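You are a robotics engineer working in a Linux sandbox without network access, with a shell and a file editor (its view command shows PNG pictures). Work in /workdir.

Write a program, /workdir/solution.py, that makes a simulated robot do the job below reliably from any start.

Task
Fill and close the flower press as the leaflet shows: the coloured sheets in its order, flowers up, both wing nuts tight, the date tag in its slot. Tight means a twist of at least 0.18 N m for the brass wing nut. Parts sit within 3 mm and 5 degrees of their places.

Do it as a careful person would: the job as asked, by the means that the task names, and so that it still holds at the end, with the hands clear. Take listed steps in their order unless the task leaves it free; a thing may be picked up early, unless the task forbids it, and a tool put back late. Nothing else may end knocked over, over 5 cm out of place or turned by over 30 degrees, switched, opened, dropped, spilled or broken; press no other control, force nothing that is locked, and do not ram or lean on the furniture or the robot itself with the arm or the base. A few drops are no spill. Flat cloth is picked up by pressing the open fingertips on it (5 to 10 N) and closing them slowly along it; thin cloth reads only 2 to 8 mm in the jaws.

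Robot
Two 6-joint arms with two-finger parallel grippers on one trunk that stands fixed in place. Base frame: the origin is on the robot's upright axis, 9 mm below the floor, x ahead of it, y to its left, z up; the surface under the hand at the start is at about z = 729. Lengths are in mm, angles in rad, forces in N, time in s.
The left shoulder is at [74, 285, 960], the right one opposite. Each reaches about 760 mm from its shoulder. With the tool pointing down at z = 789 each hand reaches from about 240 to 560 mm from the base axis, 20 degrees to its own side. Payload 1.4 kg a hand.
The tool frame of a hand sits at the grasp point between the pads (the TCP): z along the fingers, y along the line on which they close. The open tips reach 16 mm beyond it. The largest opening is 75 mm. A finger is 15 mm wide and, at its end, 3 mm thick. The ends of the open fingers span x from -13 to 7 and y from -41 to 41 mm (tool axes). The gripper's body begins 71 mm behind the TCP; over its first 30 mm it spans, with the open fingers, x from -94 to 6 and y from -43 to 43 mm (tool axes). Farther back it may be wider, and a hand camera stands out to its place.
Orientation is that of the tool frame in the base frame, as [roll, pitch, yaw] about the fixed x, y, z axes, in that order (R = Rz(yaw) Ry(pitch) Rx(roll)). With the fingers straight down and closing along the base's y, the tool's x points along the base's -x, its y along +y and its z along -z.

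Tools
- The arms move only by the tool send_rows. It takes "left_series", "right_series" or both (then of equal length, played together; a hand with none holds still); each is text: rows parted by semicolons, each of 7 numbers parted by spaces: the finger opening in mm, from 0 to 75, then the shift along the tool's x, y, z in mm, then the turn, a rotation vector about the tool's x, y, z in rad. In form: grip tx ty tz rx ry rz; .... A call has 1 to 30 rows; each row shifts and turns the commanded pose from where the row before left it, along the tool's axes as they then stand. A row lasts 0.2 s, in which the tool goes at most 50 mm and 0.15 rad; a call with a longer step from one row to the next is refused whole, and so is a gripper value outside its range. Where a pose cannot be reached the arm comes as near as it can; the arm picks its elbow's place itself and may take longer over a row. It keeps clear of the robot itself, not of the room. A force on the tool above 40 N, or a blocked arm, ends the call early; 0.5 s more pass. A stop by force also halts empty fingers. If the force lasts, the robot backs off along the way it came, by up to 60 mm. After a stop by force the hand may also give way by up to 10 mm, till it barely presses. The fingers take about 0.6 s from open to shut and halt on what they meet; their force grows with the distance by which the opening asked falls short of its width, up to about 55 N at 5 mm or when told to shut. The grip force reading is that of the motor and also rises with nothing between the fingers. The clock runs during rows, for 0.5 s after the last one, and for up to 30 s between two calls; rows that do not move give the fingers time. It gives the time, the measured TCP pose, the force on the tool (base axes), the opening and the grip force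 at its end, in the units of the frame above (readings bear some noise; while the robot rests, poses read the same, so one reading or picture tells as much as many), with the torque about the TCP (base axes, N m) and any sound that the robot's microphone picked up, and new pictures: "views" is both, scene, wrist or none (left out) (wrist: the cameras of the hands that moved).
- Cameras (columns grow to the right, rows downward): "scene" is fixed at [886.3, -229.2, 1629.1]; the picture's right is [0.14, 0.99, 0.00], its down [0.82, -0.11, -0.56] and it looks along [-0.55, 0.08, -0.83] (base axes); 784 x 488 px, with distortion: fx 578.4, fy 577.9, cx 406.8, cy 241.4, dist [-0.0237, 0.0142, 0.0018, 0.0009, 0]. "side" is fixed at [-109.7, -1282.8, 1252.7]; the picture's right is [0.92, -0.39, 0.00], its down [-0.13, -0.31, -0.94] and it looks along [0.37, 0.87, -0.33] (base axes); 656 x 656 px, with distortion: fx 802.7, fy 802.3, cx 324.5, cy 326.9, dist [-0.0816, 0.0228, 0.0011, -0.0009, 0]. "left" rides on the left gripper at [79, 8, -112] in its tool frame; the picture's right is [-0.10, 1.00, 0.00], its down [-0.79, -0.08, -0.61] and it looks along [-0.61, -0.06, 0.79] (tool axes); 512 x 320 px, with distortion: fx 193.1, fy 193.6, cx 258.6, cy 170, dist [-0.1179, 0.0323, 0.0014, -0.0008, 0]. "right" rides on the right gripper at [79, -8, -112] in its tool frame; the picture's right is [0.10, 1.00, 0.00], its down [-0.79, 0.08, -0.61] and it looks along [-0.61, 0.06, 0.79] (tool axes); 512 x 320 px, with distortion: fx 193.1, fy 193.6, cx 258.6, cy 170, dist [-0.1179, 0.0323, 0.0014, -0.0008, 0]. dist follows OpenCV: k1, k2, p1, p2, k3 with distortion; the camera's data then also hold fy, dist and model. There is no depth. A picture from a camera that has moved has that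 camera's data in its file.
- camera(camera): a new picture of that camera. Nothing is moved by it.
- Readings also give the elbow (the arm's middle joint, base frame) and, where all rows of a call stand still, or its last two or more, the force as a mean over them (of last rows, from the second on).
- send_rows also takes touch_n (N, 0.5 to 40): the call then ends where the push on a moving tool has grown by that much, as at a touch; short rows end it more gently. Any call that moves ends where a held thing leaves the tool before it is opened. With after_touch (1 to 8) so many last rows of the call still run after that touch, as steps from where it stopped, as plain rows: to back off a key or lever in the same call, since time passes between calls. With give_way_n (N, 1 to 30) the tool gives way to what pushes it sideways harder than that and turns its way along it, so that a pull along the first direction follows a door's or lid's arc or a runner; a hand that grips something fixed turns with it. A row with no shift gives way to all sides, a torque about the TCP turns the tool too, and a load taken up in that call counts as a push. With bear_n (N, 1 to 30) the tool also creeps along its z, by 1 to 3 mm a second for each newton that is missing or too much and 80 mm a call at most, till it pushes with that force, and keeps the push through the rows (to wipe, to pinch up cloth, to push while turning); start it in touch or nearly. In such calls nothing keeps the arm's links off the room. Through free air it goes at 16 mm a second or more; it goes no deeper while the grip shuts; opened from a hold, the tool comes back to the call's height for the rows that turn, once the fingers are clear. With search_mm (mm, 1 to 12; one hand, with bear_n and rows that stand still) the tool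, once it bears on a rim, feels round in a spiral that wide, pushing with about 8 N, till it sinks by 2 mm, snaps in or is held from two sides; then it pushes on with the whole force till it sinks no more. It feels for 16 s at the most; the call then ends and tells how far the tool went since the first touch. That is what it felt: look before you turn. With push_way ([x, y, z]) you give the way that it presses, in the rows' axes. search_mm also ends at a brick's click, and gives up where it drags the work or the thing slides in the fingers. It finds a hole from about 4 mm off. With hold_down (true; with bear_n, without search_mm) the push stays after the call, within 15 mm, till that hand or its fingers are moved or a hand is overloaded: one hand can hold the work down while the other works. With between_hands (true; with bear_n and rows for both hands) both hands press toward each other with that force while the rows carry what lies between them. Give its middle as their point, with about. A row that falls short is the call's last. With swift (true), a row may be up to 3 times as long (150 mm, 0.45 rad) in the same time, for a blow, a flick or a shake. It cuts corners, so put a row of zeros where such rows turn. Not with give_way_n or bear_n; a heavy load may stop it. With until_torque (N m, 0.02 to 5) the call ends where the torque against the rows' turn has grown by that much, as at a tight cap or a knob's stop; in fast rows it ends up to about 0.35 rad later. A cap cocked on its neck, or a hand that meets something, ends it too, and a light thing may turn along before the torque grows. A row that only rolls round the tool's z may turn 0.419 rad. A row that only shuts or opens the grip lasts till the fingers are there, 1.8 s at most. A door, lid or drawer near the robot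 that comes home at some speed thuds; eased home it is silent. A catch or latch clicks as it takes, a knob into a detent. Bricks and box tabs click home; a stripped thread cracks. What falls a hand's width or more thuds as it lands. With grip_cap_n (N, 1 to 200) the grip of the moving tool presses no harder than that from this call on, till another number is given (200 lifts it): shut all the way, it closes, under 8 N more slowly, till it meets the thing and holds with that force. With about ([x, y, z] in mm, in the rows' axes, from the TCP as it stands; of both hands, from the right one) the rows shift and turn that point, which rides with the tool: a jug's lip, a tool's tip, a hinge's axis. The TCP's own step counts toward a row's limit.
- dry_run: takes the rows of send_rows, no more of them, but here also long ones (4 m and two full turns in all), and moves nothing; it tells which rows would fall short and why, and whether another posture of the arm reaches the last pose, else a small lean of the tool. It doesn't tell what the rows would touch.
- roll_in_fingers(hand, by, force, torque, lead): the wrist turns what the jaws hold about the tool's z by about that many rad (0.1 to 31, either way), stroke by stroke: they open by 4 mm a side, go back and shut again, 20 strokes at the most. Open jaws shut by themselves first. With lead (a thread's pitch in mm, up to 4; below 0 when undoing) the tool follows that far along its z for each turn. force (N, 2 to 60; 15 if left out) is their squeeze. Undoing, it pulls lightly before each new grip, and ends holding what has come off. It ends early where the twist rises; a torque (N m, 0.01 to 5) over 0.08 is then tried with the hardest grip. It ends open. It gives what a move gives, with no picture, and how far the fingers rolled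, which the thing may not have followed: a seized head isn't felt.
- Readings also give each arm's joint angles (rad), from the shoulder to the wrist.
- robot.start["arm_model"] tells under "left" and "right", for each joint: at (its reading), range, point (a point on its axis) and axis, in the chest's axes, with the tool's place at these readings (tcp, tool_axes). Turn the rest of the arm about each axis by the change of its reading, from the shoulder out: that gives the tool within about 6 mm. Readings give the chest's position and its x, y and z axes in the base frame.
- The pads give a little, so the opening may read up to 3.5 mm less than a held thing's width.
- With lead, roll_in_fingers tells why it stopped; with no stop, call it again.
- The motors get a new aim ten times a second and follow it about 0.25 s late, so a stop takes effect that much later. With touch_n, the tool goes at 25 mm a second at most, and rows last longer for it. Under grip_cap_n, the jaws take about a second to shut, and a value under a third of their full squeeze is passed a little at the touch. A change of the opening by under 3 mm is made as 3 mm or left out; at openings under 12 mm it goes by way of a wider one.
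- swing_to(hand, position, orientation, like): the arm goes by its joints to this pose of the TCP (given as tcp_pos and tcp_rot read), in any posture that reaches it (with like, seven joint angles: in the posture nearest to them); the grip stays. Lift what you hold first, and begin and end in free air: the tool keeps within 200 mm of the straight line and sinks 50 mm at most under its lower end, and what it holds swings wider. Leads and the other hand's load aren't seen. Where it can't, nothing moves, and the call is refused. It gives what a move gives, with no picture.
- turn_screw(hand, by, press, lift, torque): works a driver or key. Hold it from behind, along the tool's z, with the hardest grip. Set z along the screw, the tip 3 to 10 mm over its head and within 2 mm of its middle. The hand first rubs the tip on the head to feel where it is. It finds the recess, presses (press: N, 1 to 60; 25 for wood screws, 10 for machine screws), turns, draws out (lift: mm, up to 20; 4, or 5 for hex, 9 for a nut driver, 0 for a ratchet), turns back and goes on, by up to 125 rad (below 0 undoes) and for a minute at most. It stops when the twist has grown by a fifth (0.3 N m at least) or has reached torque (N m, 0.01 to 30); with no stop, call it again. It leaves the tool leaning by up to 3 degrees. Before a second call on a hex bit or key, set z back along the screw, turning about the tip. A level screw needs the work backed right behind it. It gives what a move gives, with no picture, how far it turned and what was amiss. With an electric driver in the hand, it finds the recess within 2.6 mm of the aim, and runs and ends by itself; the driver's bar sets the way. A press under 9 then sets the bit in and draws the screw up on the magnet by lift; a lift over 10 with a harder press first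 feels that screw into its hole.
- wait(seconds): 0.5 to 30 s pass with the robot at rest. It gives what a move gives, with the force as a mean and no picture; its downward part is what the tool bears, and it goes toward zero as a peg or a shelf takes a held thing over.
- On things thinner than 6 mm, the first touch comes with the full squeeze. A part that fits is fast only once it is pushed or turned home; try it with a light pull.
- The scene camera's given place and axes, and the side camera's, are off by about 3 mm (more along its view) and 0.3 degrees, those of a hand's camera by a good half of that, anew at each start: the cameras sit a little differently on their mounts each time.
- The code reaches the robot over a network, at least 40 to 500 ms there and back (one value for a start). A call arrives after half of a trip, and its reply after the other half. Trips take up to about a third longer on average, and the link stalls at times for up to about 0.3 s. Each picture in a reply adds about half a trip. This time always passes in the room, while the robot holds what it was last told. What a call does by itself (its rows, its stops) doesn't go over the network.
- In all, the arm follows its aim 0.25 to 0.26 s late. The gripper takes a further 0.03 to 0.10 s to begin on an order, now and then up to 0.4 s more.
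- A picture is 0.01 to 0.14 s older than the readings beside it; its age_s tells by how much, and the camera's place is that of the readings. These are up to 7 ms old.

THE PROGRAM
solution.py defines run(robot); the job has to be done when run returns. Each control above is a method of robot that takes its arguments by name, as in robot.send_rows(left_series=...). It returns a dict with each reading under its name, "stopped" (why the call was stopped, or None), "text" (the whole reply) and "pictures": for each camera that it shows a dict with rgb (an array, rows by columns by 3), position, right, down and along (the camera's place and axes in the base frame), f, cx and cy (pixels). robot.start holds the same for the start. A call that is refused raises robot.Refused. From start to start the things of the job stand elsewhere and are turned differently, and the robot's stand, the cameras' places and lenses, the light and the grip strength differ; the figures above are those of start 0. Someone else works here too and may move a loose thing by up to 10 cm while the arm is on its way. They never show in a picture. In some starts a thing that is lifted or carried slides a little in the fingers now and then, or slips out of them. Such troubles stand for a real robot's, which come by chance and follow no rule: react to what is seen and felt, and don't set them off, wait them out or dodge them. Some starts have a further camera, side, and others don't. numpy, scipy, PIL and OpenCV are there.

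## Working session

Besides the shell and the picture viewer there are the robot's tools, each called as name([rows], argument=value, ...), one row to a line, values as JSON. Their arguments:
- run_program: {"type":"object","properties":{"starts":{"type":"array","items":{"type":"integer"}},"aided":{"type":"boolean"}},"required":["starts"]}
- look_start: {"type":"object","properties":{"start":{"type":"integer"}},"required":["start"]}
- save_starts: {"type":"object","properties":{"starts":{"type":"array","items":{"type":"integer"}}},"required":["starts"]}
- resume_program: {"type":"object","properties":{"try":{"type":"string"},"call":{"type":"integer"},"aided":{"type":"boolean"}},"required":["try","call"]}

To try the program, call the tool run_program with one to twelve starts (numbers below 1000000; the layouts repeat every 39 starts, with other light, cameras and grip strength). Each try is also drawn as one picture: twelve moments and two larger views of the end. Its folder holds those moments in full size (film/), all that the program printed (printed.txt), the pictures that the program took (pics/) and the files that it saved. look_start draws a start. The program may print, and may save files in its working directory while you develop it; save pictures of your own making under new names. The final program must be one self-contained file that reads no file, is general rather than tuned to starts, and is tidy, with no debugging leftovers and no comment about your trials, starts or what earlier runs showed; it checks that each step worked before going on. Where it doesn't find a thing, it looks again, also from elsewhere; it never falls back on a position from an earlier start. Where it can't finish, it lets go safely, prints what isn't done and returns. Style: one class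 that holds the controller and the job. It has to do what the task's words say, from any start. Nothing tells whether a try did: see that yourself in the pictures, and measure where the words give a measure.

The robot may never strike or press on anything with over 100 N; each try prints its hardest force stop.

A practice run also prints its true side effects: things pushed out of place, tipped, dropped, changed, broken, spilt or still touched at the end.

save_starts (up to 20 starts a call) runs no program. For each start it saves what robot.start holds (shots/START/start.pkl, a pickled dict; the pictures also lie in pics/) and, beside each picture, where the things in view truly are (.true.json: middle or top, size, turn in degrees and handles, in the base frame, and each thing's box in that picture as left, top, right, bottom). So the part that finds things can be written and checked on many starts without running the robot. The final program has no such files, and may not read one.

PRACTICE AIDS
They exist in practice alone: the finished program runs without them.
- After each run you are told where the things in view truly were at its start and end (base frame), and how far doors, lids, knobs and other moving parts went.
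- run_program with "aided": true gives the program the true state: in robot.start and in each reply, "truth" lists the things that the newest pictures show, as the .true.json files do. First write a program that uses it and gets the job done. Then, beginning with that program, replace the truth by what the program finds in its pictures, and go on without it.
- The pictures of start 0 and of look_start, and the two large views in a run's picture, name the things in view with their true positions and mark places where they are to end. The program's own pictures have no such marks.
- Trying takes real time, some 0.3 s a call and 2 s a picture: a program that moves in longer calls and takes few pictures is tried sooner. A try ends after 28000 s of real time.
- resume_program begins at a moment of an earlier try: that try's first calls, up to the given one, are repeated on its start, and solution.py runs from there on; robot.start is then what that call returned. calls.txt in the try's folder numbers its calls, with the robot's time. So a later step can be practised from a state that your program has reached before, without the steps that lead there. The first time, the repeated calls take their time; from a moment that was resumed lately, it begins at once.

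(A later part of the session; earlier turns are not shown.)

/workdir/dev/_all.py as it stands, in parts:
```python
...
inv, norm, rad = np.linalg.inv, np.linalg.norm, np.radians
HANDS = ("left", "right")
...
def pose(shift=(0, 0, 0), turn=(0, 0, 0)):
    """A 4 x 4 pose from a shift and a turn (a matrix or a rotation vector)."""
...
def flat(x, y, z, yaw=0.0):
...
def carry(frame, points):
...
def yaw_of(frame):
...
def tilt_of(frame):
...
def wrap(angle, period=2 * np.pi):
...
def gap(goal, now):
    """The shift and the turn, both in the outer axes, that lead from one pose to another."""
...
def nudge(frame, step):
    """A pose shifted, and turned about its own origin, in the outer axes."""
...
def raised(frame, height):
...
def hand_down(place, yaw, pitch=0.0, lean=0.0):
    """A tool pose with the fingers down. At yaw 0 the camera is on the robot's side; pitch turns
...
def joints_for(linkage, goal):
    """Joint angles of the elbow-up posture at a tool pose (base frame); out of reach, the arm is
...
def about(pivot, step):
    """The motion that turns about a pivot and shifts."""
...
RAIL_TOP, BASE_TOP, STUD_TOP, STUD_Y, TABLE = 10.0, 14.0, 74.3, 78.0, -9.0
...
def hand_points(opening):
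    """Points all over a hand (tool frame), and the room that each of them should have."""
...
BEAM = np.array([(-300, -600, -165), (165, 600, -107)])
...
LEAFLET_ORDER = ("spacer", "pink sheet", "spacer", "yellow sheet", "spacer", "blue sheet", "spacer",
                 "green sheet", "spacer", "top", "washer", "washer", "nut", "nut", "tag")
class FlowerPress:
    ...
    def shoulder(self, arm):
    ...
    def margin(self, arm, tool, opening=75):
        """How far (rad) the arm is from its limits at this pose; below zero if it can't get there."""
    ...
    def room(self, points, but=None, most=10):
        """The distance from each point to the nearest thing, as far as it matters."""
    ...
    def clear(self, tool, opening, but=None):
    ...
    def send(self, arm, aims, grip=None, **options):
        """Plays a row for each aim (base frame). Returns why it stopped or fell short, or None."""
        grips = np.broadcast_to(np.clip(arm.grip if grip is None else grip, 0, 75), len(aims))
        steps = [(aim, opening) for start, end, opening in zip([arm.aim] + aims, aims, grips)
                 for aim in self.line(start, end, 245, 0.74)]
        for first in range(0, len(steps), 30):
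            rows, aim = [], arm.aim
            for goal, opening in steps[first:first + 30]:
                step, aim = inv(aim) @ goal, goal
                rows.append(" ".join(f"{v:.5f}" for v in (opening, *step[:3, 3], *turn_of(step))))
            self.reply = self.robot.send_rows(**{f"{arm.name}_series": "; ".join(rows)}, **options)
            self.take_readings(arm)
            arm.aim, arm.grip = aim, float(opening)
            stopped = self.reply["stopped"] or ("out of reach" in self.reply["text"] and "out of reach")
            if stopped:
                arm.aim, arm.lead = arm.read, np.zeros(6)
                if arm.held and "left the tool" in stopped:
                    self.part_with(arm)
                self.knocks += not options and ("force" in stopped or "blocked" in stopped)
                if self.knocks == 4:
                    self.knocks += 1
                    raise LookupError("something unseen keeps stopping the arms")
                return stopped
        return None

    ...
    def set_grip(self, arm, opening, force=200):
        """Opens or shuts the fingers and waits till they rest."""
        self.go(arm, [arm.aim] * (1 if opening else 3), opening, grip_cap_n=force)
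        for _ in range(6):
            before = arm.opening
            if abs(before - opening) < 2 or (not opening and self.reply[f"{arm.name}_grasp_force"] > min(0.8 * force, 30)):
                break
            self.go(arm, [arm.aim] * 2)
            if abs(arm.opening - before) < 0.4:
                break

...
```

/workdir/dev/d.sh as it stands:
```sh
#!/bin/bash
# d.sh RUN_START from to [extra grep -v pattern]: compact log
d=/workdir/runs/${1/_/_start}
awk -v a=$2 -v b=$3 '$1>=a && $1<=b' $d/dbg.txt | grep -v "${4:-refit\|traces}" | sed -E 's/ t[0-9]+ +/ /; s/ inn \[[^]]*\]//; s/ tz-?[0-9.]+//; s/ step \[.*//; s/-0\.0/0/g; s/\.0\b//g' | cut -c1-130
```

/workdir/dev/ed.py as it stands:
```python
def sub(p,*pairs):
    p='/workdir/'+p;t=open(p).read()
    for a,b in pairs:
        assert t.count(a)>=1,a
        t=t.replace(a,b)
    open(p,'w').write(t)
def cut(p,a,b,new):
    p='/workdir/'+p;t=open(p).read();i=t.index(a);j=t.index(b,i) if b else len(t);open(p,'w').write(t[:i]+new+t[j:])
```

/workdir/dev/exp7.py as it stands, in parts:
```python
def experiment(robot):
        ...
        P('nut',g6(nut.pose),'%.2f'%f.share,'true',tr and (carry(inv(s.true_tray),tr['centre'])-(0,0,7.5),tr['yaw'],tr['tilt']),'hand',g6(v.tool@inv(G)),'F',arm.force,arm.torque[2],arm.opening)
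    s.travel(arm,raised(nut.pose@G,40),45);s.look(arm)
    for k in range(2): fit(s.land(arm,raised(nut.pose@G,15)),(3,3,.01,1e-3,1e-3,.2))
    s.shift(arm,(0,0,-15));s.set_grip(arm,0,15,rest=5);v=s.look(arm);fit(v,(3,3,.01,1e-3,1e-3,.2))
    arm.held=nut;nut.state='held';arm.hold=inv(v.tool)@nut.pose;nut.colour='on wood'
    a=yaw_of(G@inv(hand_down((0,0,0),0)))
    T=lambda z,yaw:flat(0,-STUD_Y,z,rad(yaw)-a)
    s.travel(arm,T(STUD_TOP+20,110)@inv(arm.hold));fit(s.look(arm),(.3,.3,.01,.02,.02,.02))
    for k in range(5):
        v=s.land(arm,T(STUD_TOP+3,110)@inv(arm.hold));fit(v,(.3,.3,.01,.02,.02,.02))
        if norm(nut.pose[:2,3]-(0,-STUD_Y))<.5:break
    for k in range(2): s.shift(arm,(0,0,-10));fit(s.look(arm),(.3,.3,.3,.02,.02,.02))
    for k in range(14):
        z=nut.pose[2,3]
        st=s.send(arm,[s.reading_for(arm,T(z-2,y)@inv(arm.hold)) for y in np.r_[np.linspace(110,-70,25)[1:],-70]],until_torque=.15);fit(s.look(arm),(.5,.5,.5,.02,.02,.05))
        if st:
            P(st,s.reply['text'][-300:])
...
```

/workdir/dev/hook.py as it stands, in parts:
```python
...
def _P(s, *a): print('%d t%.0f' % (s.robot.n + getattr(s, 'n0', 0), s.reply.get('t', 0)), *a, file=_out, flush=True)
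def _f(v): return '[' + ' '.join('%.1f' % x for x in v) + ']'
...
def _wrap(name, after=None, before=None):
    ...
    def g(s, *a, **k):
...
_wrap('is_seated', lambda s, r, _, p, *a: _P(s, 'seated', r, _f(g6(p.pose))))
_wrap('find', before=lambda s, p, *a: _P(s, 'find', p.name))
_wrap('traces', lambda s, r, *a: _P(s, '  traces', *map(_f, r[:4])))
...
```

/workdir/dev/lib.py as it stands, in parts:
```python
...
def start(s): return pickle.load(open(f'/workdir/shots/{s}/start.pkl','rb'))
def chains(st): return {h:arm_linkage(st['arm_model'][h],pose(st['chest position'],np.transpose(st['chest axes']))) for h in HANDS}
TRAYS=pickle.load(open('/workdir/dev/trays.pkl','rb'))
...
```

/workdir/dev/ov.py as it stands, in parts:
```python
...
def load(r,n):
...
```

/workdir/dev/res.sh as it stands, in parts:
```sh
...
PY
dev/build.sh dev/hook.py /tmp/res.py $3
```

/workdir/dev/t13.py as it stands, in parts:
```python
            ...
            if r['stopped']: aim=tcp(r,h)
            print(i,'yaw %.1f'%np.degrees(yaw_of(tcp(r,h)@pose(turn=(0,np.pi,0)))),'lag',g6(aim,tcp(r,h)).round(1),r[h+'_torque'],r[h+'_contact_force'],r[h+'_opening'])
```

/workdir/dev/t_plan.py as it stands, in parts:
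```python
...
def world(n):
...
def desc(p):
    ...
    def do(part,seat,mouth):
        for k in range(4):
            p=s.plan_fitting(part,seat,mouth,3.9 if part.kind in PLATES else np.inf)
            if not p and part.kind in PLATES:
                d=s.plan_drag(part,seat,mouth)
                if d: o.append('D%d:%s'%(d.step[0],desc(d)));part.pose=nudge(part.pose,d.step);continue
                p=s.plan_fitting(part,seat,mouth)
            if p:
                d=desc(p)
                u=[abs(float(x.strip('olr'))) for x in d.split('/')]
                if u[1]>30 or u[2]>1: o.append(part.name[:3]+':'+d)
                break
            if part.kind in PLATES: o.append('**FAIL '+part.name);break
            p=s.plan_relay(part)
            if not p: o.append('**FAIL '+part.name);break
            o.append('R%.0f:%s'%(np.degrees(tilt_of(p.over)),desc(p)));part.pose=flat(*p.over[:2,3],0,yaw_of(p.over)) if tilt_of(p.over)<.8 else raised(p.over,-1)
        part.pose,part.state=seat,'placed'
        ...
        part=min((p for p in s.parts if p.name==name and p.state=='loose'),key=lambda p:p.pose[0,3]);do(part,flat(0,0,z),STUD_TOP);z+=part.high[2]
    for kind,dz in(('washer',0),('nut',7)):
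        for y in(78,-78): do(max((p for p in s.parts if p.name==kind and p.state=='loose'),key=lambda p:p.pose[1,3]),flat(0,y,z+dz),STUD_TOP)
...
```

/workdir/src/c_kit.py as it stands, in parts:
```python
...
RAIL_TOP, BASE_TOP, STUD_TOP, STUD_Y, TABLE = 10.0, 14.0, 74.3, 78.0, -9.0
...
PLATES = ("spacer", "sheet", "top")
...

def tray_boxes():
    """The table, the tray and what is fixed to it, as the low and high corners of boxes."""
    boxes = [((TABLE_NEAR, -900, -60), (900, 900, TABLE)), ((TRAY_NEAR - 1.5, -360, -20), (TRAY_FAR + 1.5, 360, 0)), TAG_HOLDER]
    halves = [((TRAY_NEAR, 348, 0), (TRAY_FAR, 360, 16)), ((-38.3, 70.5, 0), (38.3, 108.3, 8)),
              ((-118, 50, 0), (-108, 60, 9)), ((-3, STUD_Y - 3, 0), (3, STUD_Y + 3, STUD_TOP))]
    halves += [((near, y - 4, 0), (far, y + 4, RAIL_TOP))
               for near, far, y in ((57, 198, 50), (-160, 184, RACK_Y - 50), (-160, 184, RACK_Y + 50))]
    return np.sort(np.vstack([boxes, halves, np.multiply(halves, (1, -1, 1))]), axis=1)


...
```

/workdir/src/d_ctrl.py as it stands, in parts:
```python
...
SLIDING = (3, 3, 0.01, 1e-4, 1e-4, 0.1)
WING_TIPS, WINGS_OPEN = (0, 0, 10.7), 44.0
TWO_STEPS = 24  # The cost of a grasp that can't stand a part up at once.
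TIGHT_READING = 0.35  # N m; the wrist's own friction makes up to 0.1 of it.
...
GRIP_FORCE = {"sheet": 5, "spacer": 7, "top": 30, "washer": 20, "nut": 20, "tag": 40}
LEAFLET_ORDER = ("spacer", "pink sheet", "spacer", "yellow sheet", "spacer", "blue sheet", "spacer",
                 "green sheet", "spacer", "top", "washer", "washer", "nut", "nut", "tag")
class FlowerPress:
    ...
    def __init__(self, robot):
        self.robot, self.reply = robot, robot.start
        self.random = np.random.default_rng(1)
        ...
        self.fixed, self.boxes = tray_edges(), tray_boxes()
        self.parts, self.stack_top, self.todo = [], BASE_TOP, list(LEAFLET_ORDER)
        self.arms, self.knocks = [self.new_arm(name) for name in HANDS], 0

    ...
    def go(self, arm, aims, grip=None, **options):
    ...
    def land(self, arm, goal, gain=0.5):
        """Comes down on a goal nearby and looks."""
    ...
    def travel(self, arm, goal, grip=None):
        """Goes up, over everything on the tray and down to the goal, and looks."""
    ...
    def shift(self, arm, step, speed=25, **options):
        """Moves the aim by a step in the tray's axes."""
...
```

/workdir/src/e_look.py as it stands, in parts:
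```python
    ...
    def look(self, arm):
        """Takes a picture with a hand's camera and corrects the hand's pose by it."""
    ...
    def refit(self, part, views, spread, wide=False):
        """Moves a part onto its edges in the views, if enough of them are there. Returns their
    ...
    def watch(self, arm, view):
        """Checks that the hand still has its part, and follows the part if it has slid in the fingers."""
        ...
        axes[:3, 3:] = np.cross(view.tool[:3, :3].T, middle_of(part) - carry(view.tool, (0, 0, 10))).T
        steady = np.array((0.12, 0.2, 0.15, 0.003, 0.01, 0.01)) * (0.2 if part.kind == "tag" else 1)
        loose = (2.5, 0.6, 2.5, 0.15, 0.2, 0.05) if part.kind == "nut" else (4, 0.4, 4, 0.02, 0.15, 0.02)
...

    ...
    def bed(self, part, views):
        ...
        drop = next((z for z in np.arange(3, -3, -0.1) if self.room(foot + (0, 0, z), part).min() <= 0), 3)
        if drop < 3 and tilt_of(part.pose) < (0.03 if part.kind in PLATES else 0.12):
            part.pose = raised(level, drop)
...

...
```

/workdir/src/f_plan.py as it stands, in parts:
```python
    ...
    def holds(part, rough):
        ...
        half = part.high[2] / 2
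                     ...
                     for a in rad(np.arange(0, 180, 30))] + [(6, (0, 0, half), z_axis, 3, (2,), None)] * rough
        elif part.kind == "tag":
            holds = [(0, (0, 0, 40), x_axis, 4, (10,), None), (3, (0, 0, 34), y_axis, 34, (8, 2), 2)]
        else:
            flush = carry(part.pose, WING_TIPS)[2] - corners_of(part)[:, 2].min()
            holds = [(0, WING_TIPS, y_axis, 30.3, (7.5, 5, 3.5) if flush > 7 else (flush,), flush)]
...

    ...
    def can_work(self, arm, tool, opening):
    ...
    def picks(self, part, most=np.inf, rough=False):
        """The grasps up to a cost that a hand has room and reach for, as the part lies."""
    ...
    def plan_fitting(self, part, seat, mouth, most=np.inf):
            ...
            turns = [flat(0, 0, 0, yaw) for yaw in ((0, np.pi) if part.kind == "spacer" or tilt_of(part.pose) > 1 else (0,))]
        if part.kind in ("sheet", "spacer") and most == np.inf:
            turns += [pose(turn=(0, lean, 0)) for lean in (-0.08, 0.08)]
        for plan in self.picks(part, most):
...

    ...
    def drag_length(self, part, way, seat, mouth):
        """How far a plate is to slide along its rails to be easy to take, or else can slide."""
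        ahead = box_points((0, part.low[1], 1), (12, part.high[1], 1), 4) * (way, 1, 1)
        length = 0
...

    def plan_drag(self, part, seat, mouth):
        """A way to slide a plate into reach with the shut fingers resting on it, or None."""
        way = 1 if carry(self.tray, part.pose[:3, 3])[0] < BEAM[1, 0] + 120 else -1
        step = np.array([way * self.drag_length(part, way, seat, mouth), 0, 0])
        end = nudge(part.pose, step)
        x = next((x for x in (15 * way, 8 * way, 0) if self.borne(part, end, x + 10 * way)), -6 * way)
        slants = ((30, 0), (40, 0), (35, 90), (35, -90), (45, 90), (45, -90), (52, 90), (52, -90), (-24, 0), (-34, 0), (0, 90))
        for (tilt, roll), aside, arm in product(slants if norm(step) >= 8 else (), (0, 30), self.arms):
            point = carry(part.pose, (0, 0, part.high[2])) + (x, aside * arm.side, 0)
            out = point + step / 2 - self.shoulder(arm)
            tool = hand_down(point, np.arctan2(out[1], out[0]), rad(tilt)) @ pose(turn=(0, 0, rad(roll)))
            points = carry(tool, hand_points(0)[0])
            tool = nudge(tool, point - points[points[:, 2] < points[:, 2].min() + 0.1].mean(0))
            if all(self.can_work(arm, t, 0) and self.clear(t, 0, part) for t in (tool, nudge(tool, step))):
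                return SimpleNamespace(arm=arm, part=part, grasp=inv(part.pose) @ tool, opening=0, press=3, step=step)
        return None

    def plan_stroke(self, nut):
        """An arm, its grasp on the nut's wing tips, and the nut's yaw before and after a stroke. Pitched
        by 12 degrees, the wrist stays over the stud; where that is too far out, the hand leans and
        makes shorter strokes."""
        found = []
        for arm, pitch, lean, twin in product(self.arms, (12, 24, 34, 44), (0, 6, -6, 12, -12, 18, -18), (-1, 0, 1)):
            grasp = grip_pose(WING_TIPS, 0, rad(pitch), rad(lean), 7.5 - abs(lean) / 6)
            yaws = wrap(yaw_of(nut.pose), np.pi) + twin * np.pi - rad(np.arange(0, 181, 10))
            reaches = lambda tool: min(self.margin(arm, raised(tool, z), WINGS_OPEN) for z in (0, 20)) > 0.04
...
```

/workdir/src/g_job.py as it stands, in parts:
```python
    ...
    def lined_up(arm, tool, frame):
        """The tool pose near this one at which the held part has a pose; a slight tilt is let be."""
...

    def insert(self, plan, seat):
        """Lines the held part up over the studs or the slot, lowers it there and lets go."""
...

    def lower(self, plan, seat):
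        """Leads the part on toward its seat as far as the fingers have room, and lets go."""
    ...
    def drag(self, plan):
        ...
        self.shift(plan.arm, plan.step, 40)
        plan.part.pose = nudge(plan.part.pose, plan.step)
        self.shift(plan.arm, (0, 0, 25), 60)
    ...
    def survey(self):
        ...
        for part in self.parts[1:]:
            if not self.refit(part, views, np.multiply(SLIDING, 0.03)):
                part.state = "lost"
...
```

```bash
cd /workdir/dev && ./d.sh 026_49 0 30; cat t_land.py | head -30; python3 - <<'EOF'
import pickle
log=pickle.load(open('../runs/026_start49/log.pkl','rb'))
for i,(n,kw,r) in enumerate(log[:16]):
    if n=='send_rows' and 'right_series' in kw: print(i,r['right_tcp_pos'],r['right_joint angles'],r['right_contact_force'])
EOF
ls ../runs/026_start49/film
```

```text
0 approach right blue sheet [129.9 -244.9 29.2 -2.3 30 0] 0 [-100    0    0]
3 look r [130.6 -243.9 60.9 -2.5 29.9 -0.5] n231 0.95 o0 F [0.6 -0.6 1.8]
5 look r [129.5 -244.8 37.8 -2.3 29.9 0.1] n204 0.87 o0 F [-7 1 1.7]
7 look r [131.1 -245.7 39.8 -2.1 30.2 0.2] n205 0.88 o0 F [0 0.4 1.6]
7 shift [0 0 -10.6]
8 shift [0 0]
9 shift [-40 0]
10 shift [-60 0]
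11 shift [0 0 25]
12 find blue sheet
14 look r [45.8 -254.3 78.9 -89.9 0.4 0] n284 0.92 o75 F [-4.8 1.4 0.6]
16 look r [20.2 -246.1 91.7 -0.3 25 -0.7] n300 0.92 o75 F [-0.5 0.3 1.4]
18 look r [78.5 -200.7 81.6 120.3 -25 0.4] n299 0.91 o75 F [-5.9 0.3 0.7]
20 look r [71.8 -242.2 91.7 0 24.4 0.2] n224 0.90 o75 F [0.9 0 1.8]
20 recognise True blue sheet [99.3 -244.6 10 0 0 -0.3] tilt 0
from lib import *
from ov import rdir
def aims(r):
    log=pickle.load(open(rdir(r)+'/log.pkl','rb'));st=log[0][2];L=chains(st);aim={h:tcp(st,h) for h in HANDS}
    for n,(name,kw,rep) in enumerate(log):
        if name!='send_rows' or isinstance(rep,str): continue
        h='left' if 'left_series' in kw else 'right';way=[aim[h]]
        for row in kw[h+'_series'].split(';'):
            v=np.array(row.split(),float);way.append(way[-1]@pose(v[1:4],v[4:]))
        aim[h]=way[-1];rd=tcp(rep,h)
        if rep['stopped'] or 'out of reach' in rep['text'] or 'bear_n' in kw: aim[h]=rd;continue
        yield n,h,L[h],way,rd,rep
if __name__=='__main__':
    a,b=int(sys.argv[2]),int(sys.argv[3])
    for n,h,L,way,rd,rep in aims(sys.argv[1]):
        if a<=n<=b:
            Q=np.array([joints_for(L,w) for w in way]);q=joints_for(L,rd)
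            f=lambda v:' '.join('%5.0f'%x for x in v*1000)
            print(n,h[0],len(way)-1,'lag',f(Q[-1]-q),'| last7',f(Q[-1]-Q[max(-7,-len(Q))]),'| mm',np.round(gap(way[-1],rd)[:3],1))
2 [631.4, -311.8, 779.4] [-0.026, 1.093, 0.0, 0.997, 0.56, 1.55, -0.009] [0.6, -0.6, 1.8]
4 [630.9, -312.6, 756.8] [-0.024, 1.127, 0.0, 1.023, 0.501, 1.557, -0.017] [-7.0, 1.0, 1.7]
6 [632.1, -314.0, 758.4] [-0.026, 1.126, 0.0, 1.019, 0.501, 1.557, -0.021] [0.0, 0.4, 1.6]
8 [633.3, -314.2, 748.0] [-0.03, 1.154, 0.0, 1.009, 0.485, 1.552, -0.023] [-8.0, 0.2, 2.1]
9 [633.4, -314.2, 746.9] [-0.03, 1.155, 0.0, 1.009, 0.483, 1.55, -0.023] [0.0, 0.0, 6.5]
10 [607.5, -314.0, 746.4] [-0.031, 1.0, 0.0, 1.349, 0.241, 1.546, -0.023] [4.4, 0.7, 6.5]
11 [537.0, -313.5, 734.3] [-0.035, 0.829, 0.0, 1.735, 0.068, 1.545, -0.024] [-0.1, 0.1, 7.2]
12 [532.4, -312.9, 751.9] [-0.035, 0.778, 0.0, 1.737, 0.134, 1.545, -0.024] [-0.1, -0.4, -3.0]
13 [546.8, -319.7, 802.0] [-0.136, 1.075, 0.0, 0.913, 1.189, 1.553, 1.405] [-4.8, 1.4, 0.6]
15 [521.4, -314.9, 810.4] [-0.044, 0.675, 0.0, 1.62, 0.447, 1.524, -0.058] [-0.5, 0.3, 1.4]
00_0s.png
01_23s.png
02_44s.png
03_70s.png
04_96s.png
05_124s.png
06_159s.png
07_193s.png
08_234s.png
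09_275s.png
10_331s.png
11_387s.png
```

```bash
cd /workdir/dev && cat > t_drop.py <<'EOF'
from lib import *
for d in sorted(sum((glob.glob('../runs/%s*/log.pkl'%a) for a in sys.argv[1:]),[])):
    log=pickle.load(open(d,'rb'))
    if len(log[0])<3: continue
    n0=int(d.split('start')[1].split('/')[0]);T=inv(TRAYS[n0%39]);k=0;g=None
    for i,(n,kw,r) in enumerate(log):
        if n!='send_rows' or isinstance(r,str): continue
        h='left' if 'left_series' in kw else 'right'
        if kw.get('grip_cap_n',200)<200: k+=1;g=(r['t'],carry(T,r[h+'_tcp_pos']),kw['grip_cap_n'],i)
        if 'left the tool' in (r['stopped'] or '') and g: print(d[8:-8].replace('start',''),i,'grip#%d cap %d'%(k,g[2]),'calls',i-g[3],'dt %.1f'%(r['t']-g[0]),g[1].round(),'->',carry(T,r[h+'_tcp_pos']).round())
EOF
python3 t_drop.py 0; python3 - <<'EOF'
from lib import *
o=[]
for n in range(39):
    L=chains(start(n));T=inv(TRAYS[n]);S=[carry(T,L[h].points[0])[:2] for h in HANDS]
    o.append((round(min(norm(s-(167,0)) for s in S)),n,S[0].round().astype(int).tolist(),S[1].round().astype(int).tolist()))
print(sorted(o)[-9:],sorted(o)[:2])
EOF
```

```text
015_46 61 grip#2 cap 5 calls 4 dt 4.9 [  53. -253.   27.] -> [  32. -157.  123.]
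016_46 107 grip#4 cap 5 calls 4 dt 7.1 [-127. -247.   28.] -> [ -2.  -2. 115.]
024_50 166 grip#6 cap 5 calls 4 dt 6.6 [ 148. -248.   13.] -> [ 46. -73. 112.]
024_55 301 grip#8 cap 5 calls 36 dt 56.3 [ -30. -276.   38.] -> [ -32. -276.   52.]
024_55 318 grip#9 cap 5 calls 4 dt 5.7 [ -26. -238.   41.] -> [ -17. -190.  136.]
024_58 228 grip#7 cap 7 calls 4 dt 5.3 [91.  4. 36.] -> [  3.   5. 129.]
[(640, 29, [-367, 368], [-430, -229]), (642, 22, [-437, 363], [-429, -237]), (650, 10, [-436, 371], [-442, -229]), (651, 31, [-429, 262], [-404, -337]), (669, 2, [-448, 359], [-457, -241]), (674, 1, [-436, 301], [-447, -299]), (680, 26, [-435, 317], [-488, -281]), (686, 13, [-433, 350], [-473, -249]), (696, 4, [-468, 285], [-469, -315])] [(495, 30, [-316, 372], [-273, -226]), (525, 11, [-288, 361], [-300, -239])]
```

```bash
cd /workdir/dev && cat > x2.py <<'EOF'
from lib import *
for d in sorted(sum((glob.glob('../runs/%s*/log.pkl'%a) for a in ('015','016','019','024')),[])):
    log=pickle.load(open(d,'rb'));o=[];cap=200;cur=[]
    for i,(n,kw,r) in enumerate(log):
        if n!='send_rows' or isinstance(r,str): continue
        h='left' if 'left_series' in kw else 'right'
        if 'grip_cap_n' in kw:
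            if cap==5 and len(cur)>2: o.append('%s/%s>%s/%s'%(*cur[2],*cur[-1]))
            cap=kw['grip_cap_n'];cur=[]
        cur.append((r[h+'_opening'],r[h+'_grasp_force']))
        if 'left the tool' in (r['stopped'] or ''): o.append('DROP%d'%cap+str(cur[-3:]));cap=200
    print(d[8:-8].replace('start',''),' '.join(o))
EOF
python3 x2.py; grep -il "buckl" ../runs/*/*.txt | head
```

```text
015_46 DROP5[(51.9, 6.0), (51.9, 6.3), (30.7, 0.0)] 51.7/9.0>51.7/9.0 51.9/6.1>51.9/5.9 51.9/6.3>51.9/6.2 51.9/6.6>51.9/6.3
016_39 51.9/6.5>51.9/6.1 51.9/5.9>51.9/5.7 51.7/7.0>51.7/6.6 51.9/6.5>51.9/6.0
016_44 
016_45 
016_46 51.7/5.9>51.7/5.7 DROP5[(51.9, 6.7), (51.9, 6.7), (32.5, 0.1)]
019_44 51.8/6.6>51.8/6.7 51.8/5.4>51.8/5.0 51.5/7.3>51.5/7.1 51.8/6.0>51.8/6.3
019_45 
019_46 51.9/6.2>51.9/6.1 51.9/5.8>51.9/6.0 51.9/6.1>51.9/5.8 51.9/6.8>51.9/6.1
019_47 51.7/8.3>51.7/8.8 51.9/6.0>51.9/5.8 51.9/5.2>51.9/4.7 51.9/6.0>51.9/5.5
024_49 51.8/6.4>51.8/6.0 51.8/5.5>51.8/4.6 51.7/8.6>51.7/8.7
024_50 51.8/5.9>51.8/6.4 51.8/5.8>51.8/5.5 DROP5[(51.8, 5.3), (51.8, 5.4), (40.8, 0.0)] 51.8/4.4>51.8/4.1 51.8/5.8>51.8/6.0
024_55 51.5/5.4>51.5/5.3 51.5/6.6>51.5/6.8 51.5/6.7>51.5/6.6 DROP5[(51.8, 6.5), (51.8, 5.9), (29.7, 0.0)] DROP5[(51.8, 5.2), (51.8, 5.0), (26.9, 0.0)] 51.5/7.6>51.5/7.6
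024_58 51.7/6.5>51.7/6.7 51.7/6.3>51.7/6.3 51.7/5.3>51.7/4.7 DROP7[(51.7, 10.5), (51.7, 11.0), (23.2, 0.1)]
```

```bash
cd /workdir/dev && cat > /tmp/e.py <<'EOF'
from ed import *
cut('src/f_plan.py','    def plan_drag(','    def plan_stroke(','''    def plan_drag(self, part, seat, mouth):
        """A way to slide a plate into reach with the shut fingers, or None. They hook behind its edge
        or, where that is too far, rest on its face, which takes it along only a short way."""
        way = 1 if carry(self.tray, part.pose[:3, 3])[0] < BEAM[1, 0] + 120 else -1
        length, face = self.drag_length(part, way, seat, mouth), carry(part.pose, (0, 0, part.high[2]))
        sideways = list(product((15, 30, 40, 46, 52), (90, -90)))
        slants = [(True, *slant) for slant in sideways]
        slants += [(False, *slant) for slant in [(30, 0), (-24, 0), (-34, 0), (0, 90)] + sideways]
        for (hooked, tilt, roll), arm in product(slants if length >= 8 else (), self.arms):
            if hooked:
                slack, yaw = 3 + 4 * np.tan(rad(tilt + 11)), 0
                point = face - (way * (part.high[0] / max(abs(part.pose[0, 0]), 0.3) + slack), 0, 4)
            else:
                slack, yaw = 8, np.arctan2(*(face - self.shoulder(arm))[1::-1])
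                point, length = face + (15 * way, 0, 0), min(length, 24)
            tool = hand_down(point, yaw, rad(tilt)) @ pose(turn=(0, 0, rad(roll)))
            points = carry(tool, hand_points(0)[0])
            tool = nudge(tool, point - points[points[:, 2] < points[:, 2].min() + 0.1].mean(0))
            step = np.array([way * (length + slack + 4), 0, 0])
            if all(self.can_work(arm, t, 0) and self.clear(t, 0, part) for t in (tool, nudge(tool, step))):
                return SimpleNamespace(arm=arm, part=part, grasp=inv(part.pose) @ tool, opening=0, press=3 * (not hooked),
                                       step=step, over=nudge(part.pose, (way * length, 0)))
        return None

''')
sub('src/g_job.py',('plan.part.pose = nudge(plan.part.pose, plan.step)','plan.part.pose = plan.over'))
sub('dev/t_plan.py',("o.append('D%d:%s'%(d.step[0],desc(d)));part.pose=nudge(part.pose,d.step)","o.append('%s%d:%s%.0f'%('HD'[d.press>0],d.over[0,3]-part.pose[0,3],d.arm.name[0],180-np.degrees(tilt_of(d.grasp))));part.pose=d.over"),
("for k in range(4):","for k in range(5):"),
("    for kind,dz in(('washer',0),('nut',7)):","    for kind,dz in(('washer',0),('nut',7))*('ALL' in os.environ):"))
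EOF
PYTHONPATH=. python3 /tmp/e.py; cat > plans.sh <<'EOF'
#!/bin/bash
cd /workdir/dev; (python3 t_plan.py $(seq 0 2 38) > /tmp/p0.txt & python3 t_plan.py $(seq 1 2 38) > /tmp/p1.txt; wait); sort -n /tmp/p0.txt /tmp/p1.txt | sed -E 's/ [0-9]+s / /' | grep '[a-zA-Z]'
EOF
chmod +x plans.sh; ./plans.sh
```

```text
0 H-100:l15
1 H-80:r30 D-16:l30 H-80:l30 D-24:l40 D-24:l30 D-24:l30 D-20:l30 top:l90/-33/0/o62
2 spa:l-90/34/0/o-0 spa:l-90/34/0/o-0 H-100:r30 D-16:r30 H-220:l30 spa:l-90/34/0/o-0 D-24:r40 D-24:r30 H-44:r30 top:r-90/-12/4/o-68
4 pin:r90/34/0/o0 spa:l-90/34/0/o-30 H-112:r30 D-16:l30 spa:l90/-24/-4/o68 H-120:l30 D-24:l40 D-24:l40 D-24:l30 **FAIL top tag:l-90/34/0
5 H-140:l15 H-60:r30 H-220:l40 H-80:r30
6 top:l-90/34/0/o29
7 H-20:r15 H-40:r30
8 H-40:r30
9 H-60:r40
10 H-80:r30 H-220:l30 D-24:r30 D-24:r30 H-44:r30
13 H-20:r15 H-112:r40 D-16:r30 H-220:l30 D-24:l40 D-24:r30 D-24:l30 H-20:r30 top:l90/-33/0/o62
16 H-100:r30 H-20:l15 D-24:l30 D-24:l30
18 H-80:r30 D-24:l30 H-68:r30
19 H-100:l15 H-60:r30 H-180:l30 H-80:r30
20 H-40:r15 H-40:l15 H-60:r30
21 H-120:l15 H-40:r15 H-220:l40 H-60:r30
22 H-80:r30 H-220:l30 D-24:r30 H-68:r30
23 H-120:l30
25 H-120:l30 H-80:r30 H-200:l40 H-92:r30
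26 H-24:r15 H-112:r40 D-16:l30 H-80:l30 D-24:l40 D-24:l30 D-24:l30 D-20:l30 top:l90/-33/0/o62
27 H-20:l15 D-24:l30 D-24:l15
28 H-120:l30
29 H-80:r30 D-24:l30 H-68:r30
30 D24:r24
31 H-40:r15 H-80:l30 D-24:l30 D-24:l30 H-44:l30
32 H-60:l30 D-24:l30 H-68:l30
33 H-60:r30
34 H-40:r15 H-60:r30
35 spa:l-90/34/0/o-0 H-180:l30
36 H-100:l15 H-40:r15 H-200:l40 H-60:r30
37 H-40:l15 D-24:l30
38 H-20:r15 H-20:l15 D-24:l30 D-24:l30
```

```bash
cd /workdir/dev && cat > x2.py <<'EOF'
from t_plan import *
for n,x in ((16,167),(4,167),(4,85)):
    s=world(n);z=BASE_TOP
    for name in LEAFLET_ORDER[:9]:
        p=min((p for p in s.parts if p.name==name and p.state=='loose'),key=lambda p:p.pose[0,3]);p.pose,p.state=flat(0,0,z),'placed';z+=p.high[2]
    part=[p for p in s.parts if p.kind=='top'][0];part.pose=flat(x,0,10);face=carry(part.pose,(0,0,12))
    arm=s.arms[0]
    for tilt,roll in product((30,40,46,52),(90,-90)):
        slack=3+4*np.tan(rad(tilt+11));point=face+(30+slack,0,-4)
        tool = hand_down(point, 0, rad(tilt)) @ pose(turn=(0, 0, rad(roll)));points = carry(tool, hand_points(0)[0])
        tool = nudge(tool, point - points[points[:, 2] < points[:, 2].min() + 0.1].mean(0))
        print(n,x,tilt,roll,joints_for(arm.linkage,s.tray@tool),'%.2f'%s.margin(arm,tool,0),s.can_work(arm,tool,0),s.clear(tool,0,part))
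print(arm.linkage.limits.T)
EOF
python3 x2.py
```

```text
16 167 30 90 [ 0.47  1.55  0.24  0.9   1.85 -1.05] -0.07 False True
16 167 30 -90 [0.33 1.33 0.69 0.64 1.79 1.97] 0.08 True True
16 167 40 90 [ 0.49  1.6   0.24  0.7   1.95 -1.08] -0.07 False True
16 167 40 -90 [0.35 1.19 1.09 0.22 1.87 1.95] 0.11 True True
16 167 46 90 [ 0.51  1.43  0.66  0.36  2.01 -1.11] 0.07 True True
16 167 46 -90 [0.36 1.16 1.23 0.01 1.91 1.92] 0.14 True True
16 167 52 90 [ 0.52  1.37  0.85  0.11  2.06 -1.14] 0.13 True True
16 167 52 -90 [ 0.37  1.16  1.33 -0.19  1.95  1.89] 0.17 True True
4 167 30 90 [ 0.51  1.54  0.24  0.89  1.82 -1.11] -0.07 False True
4 167 30 -90 [0.39 1.54 0.24 0.87 1.76 1.91] -0.07 False True
4 167 40 90 [ 0.53  1.58  0.24  0.69  1.9  -1.14] -0.07 False True
4 167 40 -90 [0.4  1.59 0.24 0.66 1.83 1.89] -0.07 False True
4 167 46 90 [ 0.54  1.61  0.24  0.56  1.95 -1.17] -0.07 False True
4 167 46 -90 [0.41 1.62 0.24 0.52 1.86 1.87] -0.07 False True
4 167 52 90 [ 0.55  1.65  0.24  0.42  2.   -1.21] -0.07 False True
4 167 52 -90 [0.42 1.52 0.54 0.23 1.9  1.84] 0.03 False True
4 85 30 90 [ 0.58  1.54  0.24  0.91  1.85 -1.05] -0.07 False True
4 85 30 -90 [0.44 1.3  0.74 0.63 1.79 1.96] 0.10 True True
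4 85 40 90 [ 0.61  1.58  0.24  0.72  1.95 -1.08] -0.07 False True
4 85 40 -90 [0.46 1.16 1.11 0.22 1.86 1.94] 0.12 True True
4 85 46 90 [ 0.62  1.38  0.73  0.34  2.   -1.11] 0.09 True True
4 85 46 -90 [0.48 1.13 1.25 0.01 1.91 1.92] 0.14 True True
4 85 52 90 [ 0.63  1.33  0.9   0.1   2.05 -1.15] 0.15 True False
4 85 52 -90 [ 0.49  1.13  1.36 -0.19  1.95  1.89] 0.17 True False
[[-2.58 -1.54  0.03 -1.54  0.03 -2.06]
 [ 3.02  2.06  3.05  1.54  3.11  2.06]]
```

```bash
cd /workdir/dev && cat > /tmp/e.py <<'EOF'
from ed import *
sub('src/f_plan.py',('''sideways = list(product((15, 30, 40, 46, 52), (90, -90)))''','''sideways = [(tilt, side * roll) for roll, tilt, side in product((90, 82), (15, 30, 40, 46, 52), (1, -1))]'''))
EOF
PYTHONPATH=. python3 /tmp/e.py; python3 t_plan.py 1 2 4 10 13 & python3 t_plan.py 16 18 26 27 31 38 > /tmp/p0.txt; wait; cat /tmp/p0.txt; cat > x2.py <<'EOF'
from t_plan import *
for n,x in ((4,75),):
    s=world(n);z=BASE_TOP
    for name in LEAFLET_ORDER[:9]:
        p=min((p for p in s.parts if p.name==name and p.state=='loose'),key=lambda p:p.pose[0,3]);p.pose,p.state=flat(0,0,z),'placed';z+=p.high[2]
    part=[p for p in s.parts if p.kind=='top'][0]
    for x in (79,75,71,67):
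      part.pose=flat(x,0,10)
      print(x,[(desc(p),round(s.margin(p.arm,part.pose@p.grasp),2),[s.can_work(p.arm,t,p.opening) and s.clear(raised(t,-11),p.opening,part) for t in [flat(0,0,STUD_TOP)@p.grasp]]) for p in s.picks(part)][::4])
EOF
python3 x2.py
```

```text
1 6s H-80:r30 H-16:r30 H-80:l30 D-24:l40 D-24:l30 D-24:l30 H-20:r30 top:l90/-33/0/o62
2 10s spa:l-90/34/0/o-0 spa:l-90/34/0/o-0 H-100:r30 H-16:r30 H-220:l30 spa:l-90/34/0/o-0 D-24:r40 D-24:r30 H-44:r30 top:r-90/-12/4/o-68
4 11s pin:r90/34/0/o0 spa:l-90/34/0/o-30 H-112:r30 H-16:l30 spa:l90/-24/-4/o68 H-120:l30 D-24:l40 D-24:l40 D-24:l30 **FAIL top tag:l-90/34/0
10 6s H-80:r30 H-220:l30 D-24:r30 D-24:r30 H-44:r30
13 9s H-20:r15 H-112:r40 H-16:r30 H-220:l30 D-24:l40 D-24:r30 D-24:l30 H-20:r30 top:l90/-33/0/o62
16 2s H-100:r30 H-20:l15 H-92:l30
18 2s H-80:r30 D-24:l30 H-68:r30
26 7s H-24:r15 H-112:r40 H-16:l30 H-80:l30 D-24:l40 D-24:l30 D-24:l30 H-20:l30 top:l90/-33/0/o62
27 1s H-20:l15 H-92:l30
31 4s H-40:r15 H-80:l30 D-24:l30 D-24:l30 H-44:l30
38 3s H-20:r15 H-20:l15 D-24:l30 H-68:r30
79 [('l90/-12/-9/o68', np.float64(0.07), [np.True_]), ('l-90/44/9/o68', np.float64(0.14), [np.True_])]
75 [('l-90/44/5/o68', np.float64(0.07), [np.True_])]
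71 []
67 []
```

```bash
cd /workdir/dev && cat > x2.py <<'EOF'
from t_plan import *
for n,x in ((4,95),):
    s=world(n);z=BASE_TOP
    for name in LEAFLET_ORDER[:9]:
        p=min((p for p in s.parts if p.name==name and p.state=='loose'),key=lambda p:p.pose[0,3]);p.pose,p.state=flat(0,0,z),'placed';z+=p.high[2]
    part=[p for p in s.parts if p.kind=='top'][0];part.pose=flat(x,0,10);face=carry(part.pose,(0,0,12))
    arm=s.arms[0];print(s.drag_length(part,-1,flat(0,0,z),STUD_TOP))
    for tilt,roll in product((30,40,46),(90,-90,-82)):
        slack=3+4*np.tan(rad(tilt+11));point=face+(30+slack,0,-4)
        tool = hand_down(point, 0, rad(tilt)) @ pose(turn=(0, 0, rad(roll)));points = carry(tool, hand_points(0)[0])
        tool = nudge(tool, point - points[points[:, 2] < points[:, 2].min() + 0.1].mean(0))
        o=[]
        for t in (tool,nudge(tool,(-24-slack,0))):
            P,W=hand_points(0);r=s.room(carry(t,P),part)-W
            o+=['%.2f'%s.margin(arm,t,0),s.can_work(arm,t,0),s.clear(t,0,part),carry(t,P[r.argmin()]).round(),round(r.min())]
        print(n,x,tilt,roll,*o)
    for x,yaw in ((95,0),(90,0),(85,0),(97,20),(110,20),(125,20),(97,10)):
      part.pose=flat(x,0,10,rad(yaw))
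      print(x,yaw,*sorted({'%s:%.2f:%d'%(desc(p)[:-4],s.margin(p.arm,part.pose@p.grasp),s.can_work(p.arm,flat(0,0,STUD_TOP)@p.grasp,p.opening) and s.clear(raised(flat(0,0,STUD_TOP)@p.grasp,-11),p.opening,part)) for p in s.picks(part)}))
EOF
python3 x2.py
```

```text
20
4 95 30 90 -0.07 False True [-28. -81. 222.] 3 -0.07 False True [-58. -81. 222.] 3
4 95 30 -90 0.04 False True [ 38.  81. 260.] 3 0.08 True True [  8.  81. 260.] 3
4 95 30 -82 0.01 False True [ 48.  81. 266.] 3 0.16 True True [ 18.  81. 266.] 3
4 95 40 90 -0.07 False True [-59. -81. 191.] 3 0.10 True False [ -0. -77.  70.] -8
4 95 40 -90 0.13 True True [ -1.  81. 240.] 3 0.10 True False [-0. 77. 70.] -8
4 95 40 -82 0.18 True True [  8.  81. 247.] 3 0.26 True False [ 8. 76. 77.] 0
4 95 46 90 0.04 False True [-75. -81. 170.] 3 0.17 True False [ -1. -77.  55.] -7
4 95 46 -90 0.15 True True [-22.  81. 225.] 3 0.13 True False [-1. 77. 55.] -7
4 95 46 -82 0.24 True True [-14.  81. 233.] 3 0.28 True False [ 2. 76. 67.] -7
95 0
90 0 l-90/44/9:0.09:1
85 0 l-90/34/9:0.07:1 l-90/44/9:0.08:1 l-90/44/9:0.11:1 l90/-24/-9:0.08:1 l90/-33/-9:0.09:1 r90/44/-9/:0.08:1
97 20 l-70/34/4:0.06:1 l-70/44/-9:0.09:1 l-70/44/0:0.13:1 l-70/44/4:0.10:1 l-70/44/9/:0.06:1 l-70/44/9:0.16:1
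110 20 l-70/34/4:0.12:1 l-70/34/9:0.07:1 l-70/44/-4:0.10:1 l-70/44/0:0.06:1 l-70/44/0:0.16:1 l-70/44/4:0.12:1 l-70/44/4:0.13:1 l-70/44/9:0.10:1 l-70/44/9:0.18:1
125 20 l-70/44/0:0.10:1 l-70/44/9:0.12:1
97 10 l-80/44/0:0.06:1 l-80/44/5:0.07:1 l-80/44/5:0.14:1 l-80/44/9:0.08:1 l-80/44/9:0.09:1 l-80/44/9:0.15:1 l100/-24/-4:0.08:1 l100/-33/-0:0.08:1 l100/-33/-4:0.08:1
```

```bash
cd /workdir/dev && python3 t_ins.py 015 016 019 024 | cut -c1-700; ./d.sh 024_55 256 301 'refitW\|traces' | grep -v "look" | cut -c1-90 | head -40
```

```text
nut *0.4/0.5(F3) 0.2/0.4 *0.5/0.1(F2) *0.5/0.1(F1) *0.0/0.4(F-0) 0.2/0.4 0.0/0.0
nut_n 9 3 4
sheet 0.6/0.5 0.3/0.5 0.7/0.7 0.1/0.9 0.3/0.2 0.3/0.3 0.8/0.7 0.6/0.1 0.5/0.4 0.6/0.5 0.5/0.3 0.2/0.6 0.3/0.6 0.4/0.1 0.2/0.3 0.4/0.0 0.3/0.2 0.2/0.6 0.5/0.2 0.7/1.0 0.2/0.4 0.6/0.1 0.3/0.1 0.3/0.4 0.2/0.3 0.5/0.2 0.7/0.1 0.2/0.3 *0.2/0.7(F2) 0.7/0.3 0.6/0.7 0.3/0.2 *1.0/1.2(F2) 0.7/0.7 0.8/0.2 0.5/0.3 0.2/0.1
sheet_n 5 8 6 13 4 3 6 6 4 2 5 3 3 2 3 4 4 3 11 8 3 2 7 2 4 3 5 3 12 4 4 10 7 4 6
spacer 0.1/0.2 *0.7/0.1(F1) 0.1/0.9 *0.2/0.1(F1) *0.4/0.0(F-0) 0.5/0.0 0.1/0.5 0.3/0.2 0.6/0.2 0.2/0.4 *0.4/0.1(F3) *0.8/0.5(F3) 0.8/0.2 0.4/0.1 0.2/0.0 0.6/0.1 0.2/0.5 0.2/0.1 0.5/0.3 0.2/0.1 0.1/0.4 *0.1/0.1(F2) 0.3/0.3 0.3/0.2 0.4/0.6 *0.0/0.2(F2) *0.7/0.0(F-0) *0.4/0.7(F1) *0.3/0.4(F1) 1.1/0.3 0.5/0.7 1.0/0.9 0.4/0.2 0.5/0.1 0.6/0.5 0.7/0.9 0.6/0.5 *0.1/0.1(F2) 0.6/0.1 0.4/0.3 0.7/0.4 0.4/0.1 0.5/0.6 0.6/0.4 0.1/0.1 0.5/0.4 0.4/0.6 0.1/0.3 0.3/0.4 0.6/0.5 0.4/0.3 0.6/0.6 0.3/0.2 0.2/0.0 *0.1/0.6(F1) *0.1/0.7(F1) *0.9/0.0(F1) 0.5/0.8
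spacer_n 4 11 12 7 2 3 5 13 2 2 2 6 3 2 4 2 9 5 3 21 5 8 5 7 3 7 2 7 3 4 3 4 4 4 2 2 3 5 4 2 3 3 2 17
tag *0.1/0.1(F16) *1.0/0.5(F22) *0.7/0.6(F23)
top 0.3/0.5 0.4/0.3 0.4/0.2 0.9/0.9 0.2/0.0 0.3/0.0
top_n 8 5 2 7 4 3
washer 0.0/0.6 0.7/0.6 0.3/0.4 0.0/0.2 0.1/0.1 0.1/0.7 0.1/0.2 0.6/0.6 0.3/0.1 *0.7/0.1(F2) 0.0/0.1
washer_n 4 7 5 3 4 5 2 4 2 2
256 refit spacer [-0.7 -0.1 32 -0.1 -0.5 0] n92 0.97
256 refit spacer [-0.7 0.1 31.4 0 0 0] n91 0.96
256 seated True [-0.7 0.1 31.4 0 0 0]
256 ===== green sheet
256 approach right green sheet [-33 -275.8 21.4 -90 -12 0] 66 
259 refit green sheet [-33.1 -245.1 10 0 0 0] n103 1.00
261 refit green sheet [-33.1 -244.9 10 0 0 -0.1] n95 1.00
263 refit green sheet [-33.2 -245 10 0 0 -0.1] n94 1.00
263 shift [0 0 -9]
265 grip 0 51.8 6.3
266 shift [0 0 20]
268 refit green sheet [-33.2 -245 24.6 0.3 0.3 0] n67 0.99
268 insert [0 -30.7 85.7 -90 -12 0]
270 refit green sheet [3.8 -6.1 88.2 0.8 -0.6 -0.4] n68 1.00
272 refit green sheet [1.9 1.9 75.5 0.2 0.2 -0.1] n65 0.97
274 refit green sheet [1.1 1.1 72.8 0.1 0.2 -0.2] n67 0.99
276 refit green sheet [0.8 0.6 71.8 0.1 0.1 -0.1] n67 0.99
278 refit green sheet [3.5 1.6 75.2 0.1 -0.3 -0.3] n68 1.00
280 refit green sheet [3.1 1.1 75 0.1 -0.3 -0.2] n67 0.99
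282 refit green sheet [1.3 1 74.3 0.2 -0.3 0] n68 1.00
284 refit green sheet [2.1 0.9 75.2 0.2 -0.3 -0.2] n66 0.97
286 refit green sheet [2.8 1.6 75 0.3 -0.3 -0.1] n68 1.00
288 refit green sheet [1.8 1.9 74.4 0.2 -0.2 -0.2] n68 1.00
290 refit green sheet [1.3 0.5 73.5 0.1 0 -0.2] n66 0.99
292 refit green sheet [1.4 0.9 73.3 0.1 -0.2 0] n66 0.99
294 refit green sheet [0.7 1.2 72.3 0.2 0.1 -0.2] n67 0.99
294 shift [0 0 -6.5]
296 refit green sheet [0.9 1.3 70 1.5 -0.1 -0.1] n64 0.95
296 shift [0 0 20]
298 refit green sheet [2.3 1.9 80.8 1.5 -0.1 -0.1] n67 0.99
298 !! insert the green sheet doesn't go in
298 !! advance the green sheet doesn't go in
301 ===== green sheet
301 find green sheet
```

```bash
cd /workdir/dev && cat > /tmp/e.py <<'EOF'
from ed import *
sub('src/f_plan.py',
('''        for (hooked, tilt, roll), arm in product(slants if length >= 8 else (), self.arms):
''','''        for length, (hooked, tilt, roll), arm in product([n for n in (most, most / 2) if n >= 8], slants, self.arms):
'''),
("length, face = self.drag_length(","most, face = self.drag_length("),
("(12, part.high[1], 1), 4)","(10 + part.high[2] / 2, part.high[1], 1), 4)"),
('''        if part.kind in ("sheet", "spacer") and most == np.inf:
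''','''        if part.kind == "tag":
            turns = [CORNER_FIRST @ turn for turn in turns]
        elif part.kind in ("sheet", "spacer") and most == np.inf:
'''))
sub('src/d_ctrl.py',
('''TWO_STEPS =''','''# The tag enters its slot with one corner first, short of the slot's end, and then slides up to that end.
CORNER_FIRST, TAG_SLIDE = about((0, 17, 0), (0, -4, 0, -0.105, 0, 0)), (0, 8, 0)
TWO_STEPS ='''),
('''        self.parts, self.stack_top, self.todo = [], BASE_TOP, list(LEAFLET_ORDER)
''','''        self.parts, self.stack_top, self.todo = [], BASE_TOP, list(LEAFLET_ORDER)
'''))
cut('src/g_job.py','    def insert(','    def lower(','''    def press_shift(self, view):
        """How the closed press sits in its cradle, where it has a little play."""
        for part in self.parts:
            if part.kind == "top" and part.state == "placed":
                self.refit(part, [view], np.multiply(SLIDING, 0.1))
                return flat(*part.pose[:2, 3], 0, wrap(yaw_of(part.pose), np.pi))
        return np.eye(4)

    def sink(self, arm, over, depth):
        """Lowers the held part to a depth under a pose. Returns whether it went most of the way."""
        for _ in range(2):
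            self.shift(arm, (0, 0, -depth - ends_off(arm.held, over)[:, 2].max()), 7)
            self.watch(arm, self.look(arm))
            sunk = ends_off(arm.held, over)[:, 2].max() < -0.6 * depth
            if sunk or arm.force[2] > 7:
                break
        return sunk

    def insert(self, plan, seat):
        """Lines the held part up over the studs or the slot, lowers it there and lets go."""
        arm, part = plan.arm, plan.part
        depth = 6.5 if part.kind == "nut" else 8.5  # A nut stays clear of the thread while it may be drawn back.
        tool = self.lined_up(arm, plan.over @ plan.grasp, plan.over)
        view = self.travel(arm, raised(tool, 14))
        self.watch(arm, view)
        over = self.press_shift(view) @ plan.over
        for attempt in range(14):
            tool = self.lined_up(arm, tool, over)
            askew = norm(gap(tool, plan.over @ plan.grasp)[3:]) > (0.15 if part.kind == "nut" else 0.35)
            if askew or self.margin(arm, raised(tool, 4), arm.opening) < 0 or not self.clear(raised(tool, -depth), arm.opening):
                break
            view = self.land(arm, raised(tool, 4.5))
            self.watch(arm, view)
            over = self.press_shift(view) @ plan.over
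            if (abs(ends_off(part, over)[:, :2]) < np.add(LEEWAY[part.kind], 0.05 * attempt)).all():
                entered = part.kind != "tag" or self.sink(arm, over, 2.5)
                if entered and part.kind == "tag":
                    self.shift(arm, TAG_SLIDE, 10)
                if entered and self.sink(arm, over, depth):
                    return self.lower(plan, seat)
                self.shift(arm, (0, 0, 20), 40)
                self.watch(arm, self.look(arm))
        raise RuntimeError(f"the {part.name} doesn't go in")

''')
sub('src/g_job.py',("np.multiply(SLIDING, 0.03)","np.multiply(SLIDING, 0.003)"),("0.03 if part.kind","0.003 if part.kind"))
sub('src/e_look.py',('(0.2 if part.kind == "tag" else 1)','(0.01 if part.kind == "tag" else 1)'))
sub('src/d_ctrl.py',('LEAFLET_ORDER =','''LEEWAY = {"sheet": (0.8, 1), "spacer": (0.8, 1), "top": 0.7, "washer": 0.7, "nut": 0.55, "tag": (0.45, 1.5)}
LEAFLET_ORDER ='''))
sub('src/c_kit.py',('def tray_boxes','''def ends_off(part, frame):
    """How far the two ends that must fit, over the studs or into the slot, are from a pose."""
    ends = np.outer((1, -1), (0, STUD_Y if part.kind in PLATES else 17 if part.kind == "tag" else 0, 0))
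    return carry(part.pose, ends) - carry(frame, ends)


def tray_boxes'''))
sub('dev/hook.py',("_wrap('find',","_wrap('sink', lambda s, r, a, o, d: _P(s, '  sunk', r, _f(ends_off(a.held, o).ravel()), 'F', _f(a.force)), lambda s, a, o, d: _P(s, '  sink', a.held.name, d, _f(ends_off(a.held, o).ravel())))\n_wrap('find',"))
EOF
PYTHONPATH=. python3 /tmp/e.py; ./res.sh 024_50 739
```

```text
1778 solution.py
```

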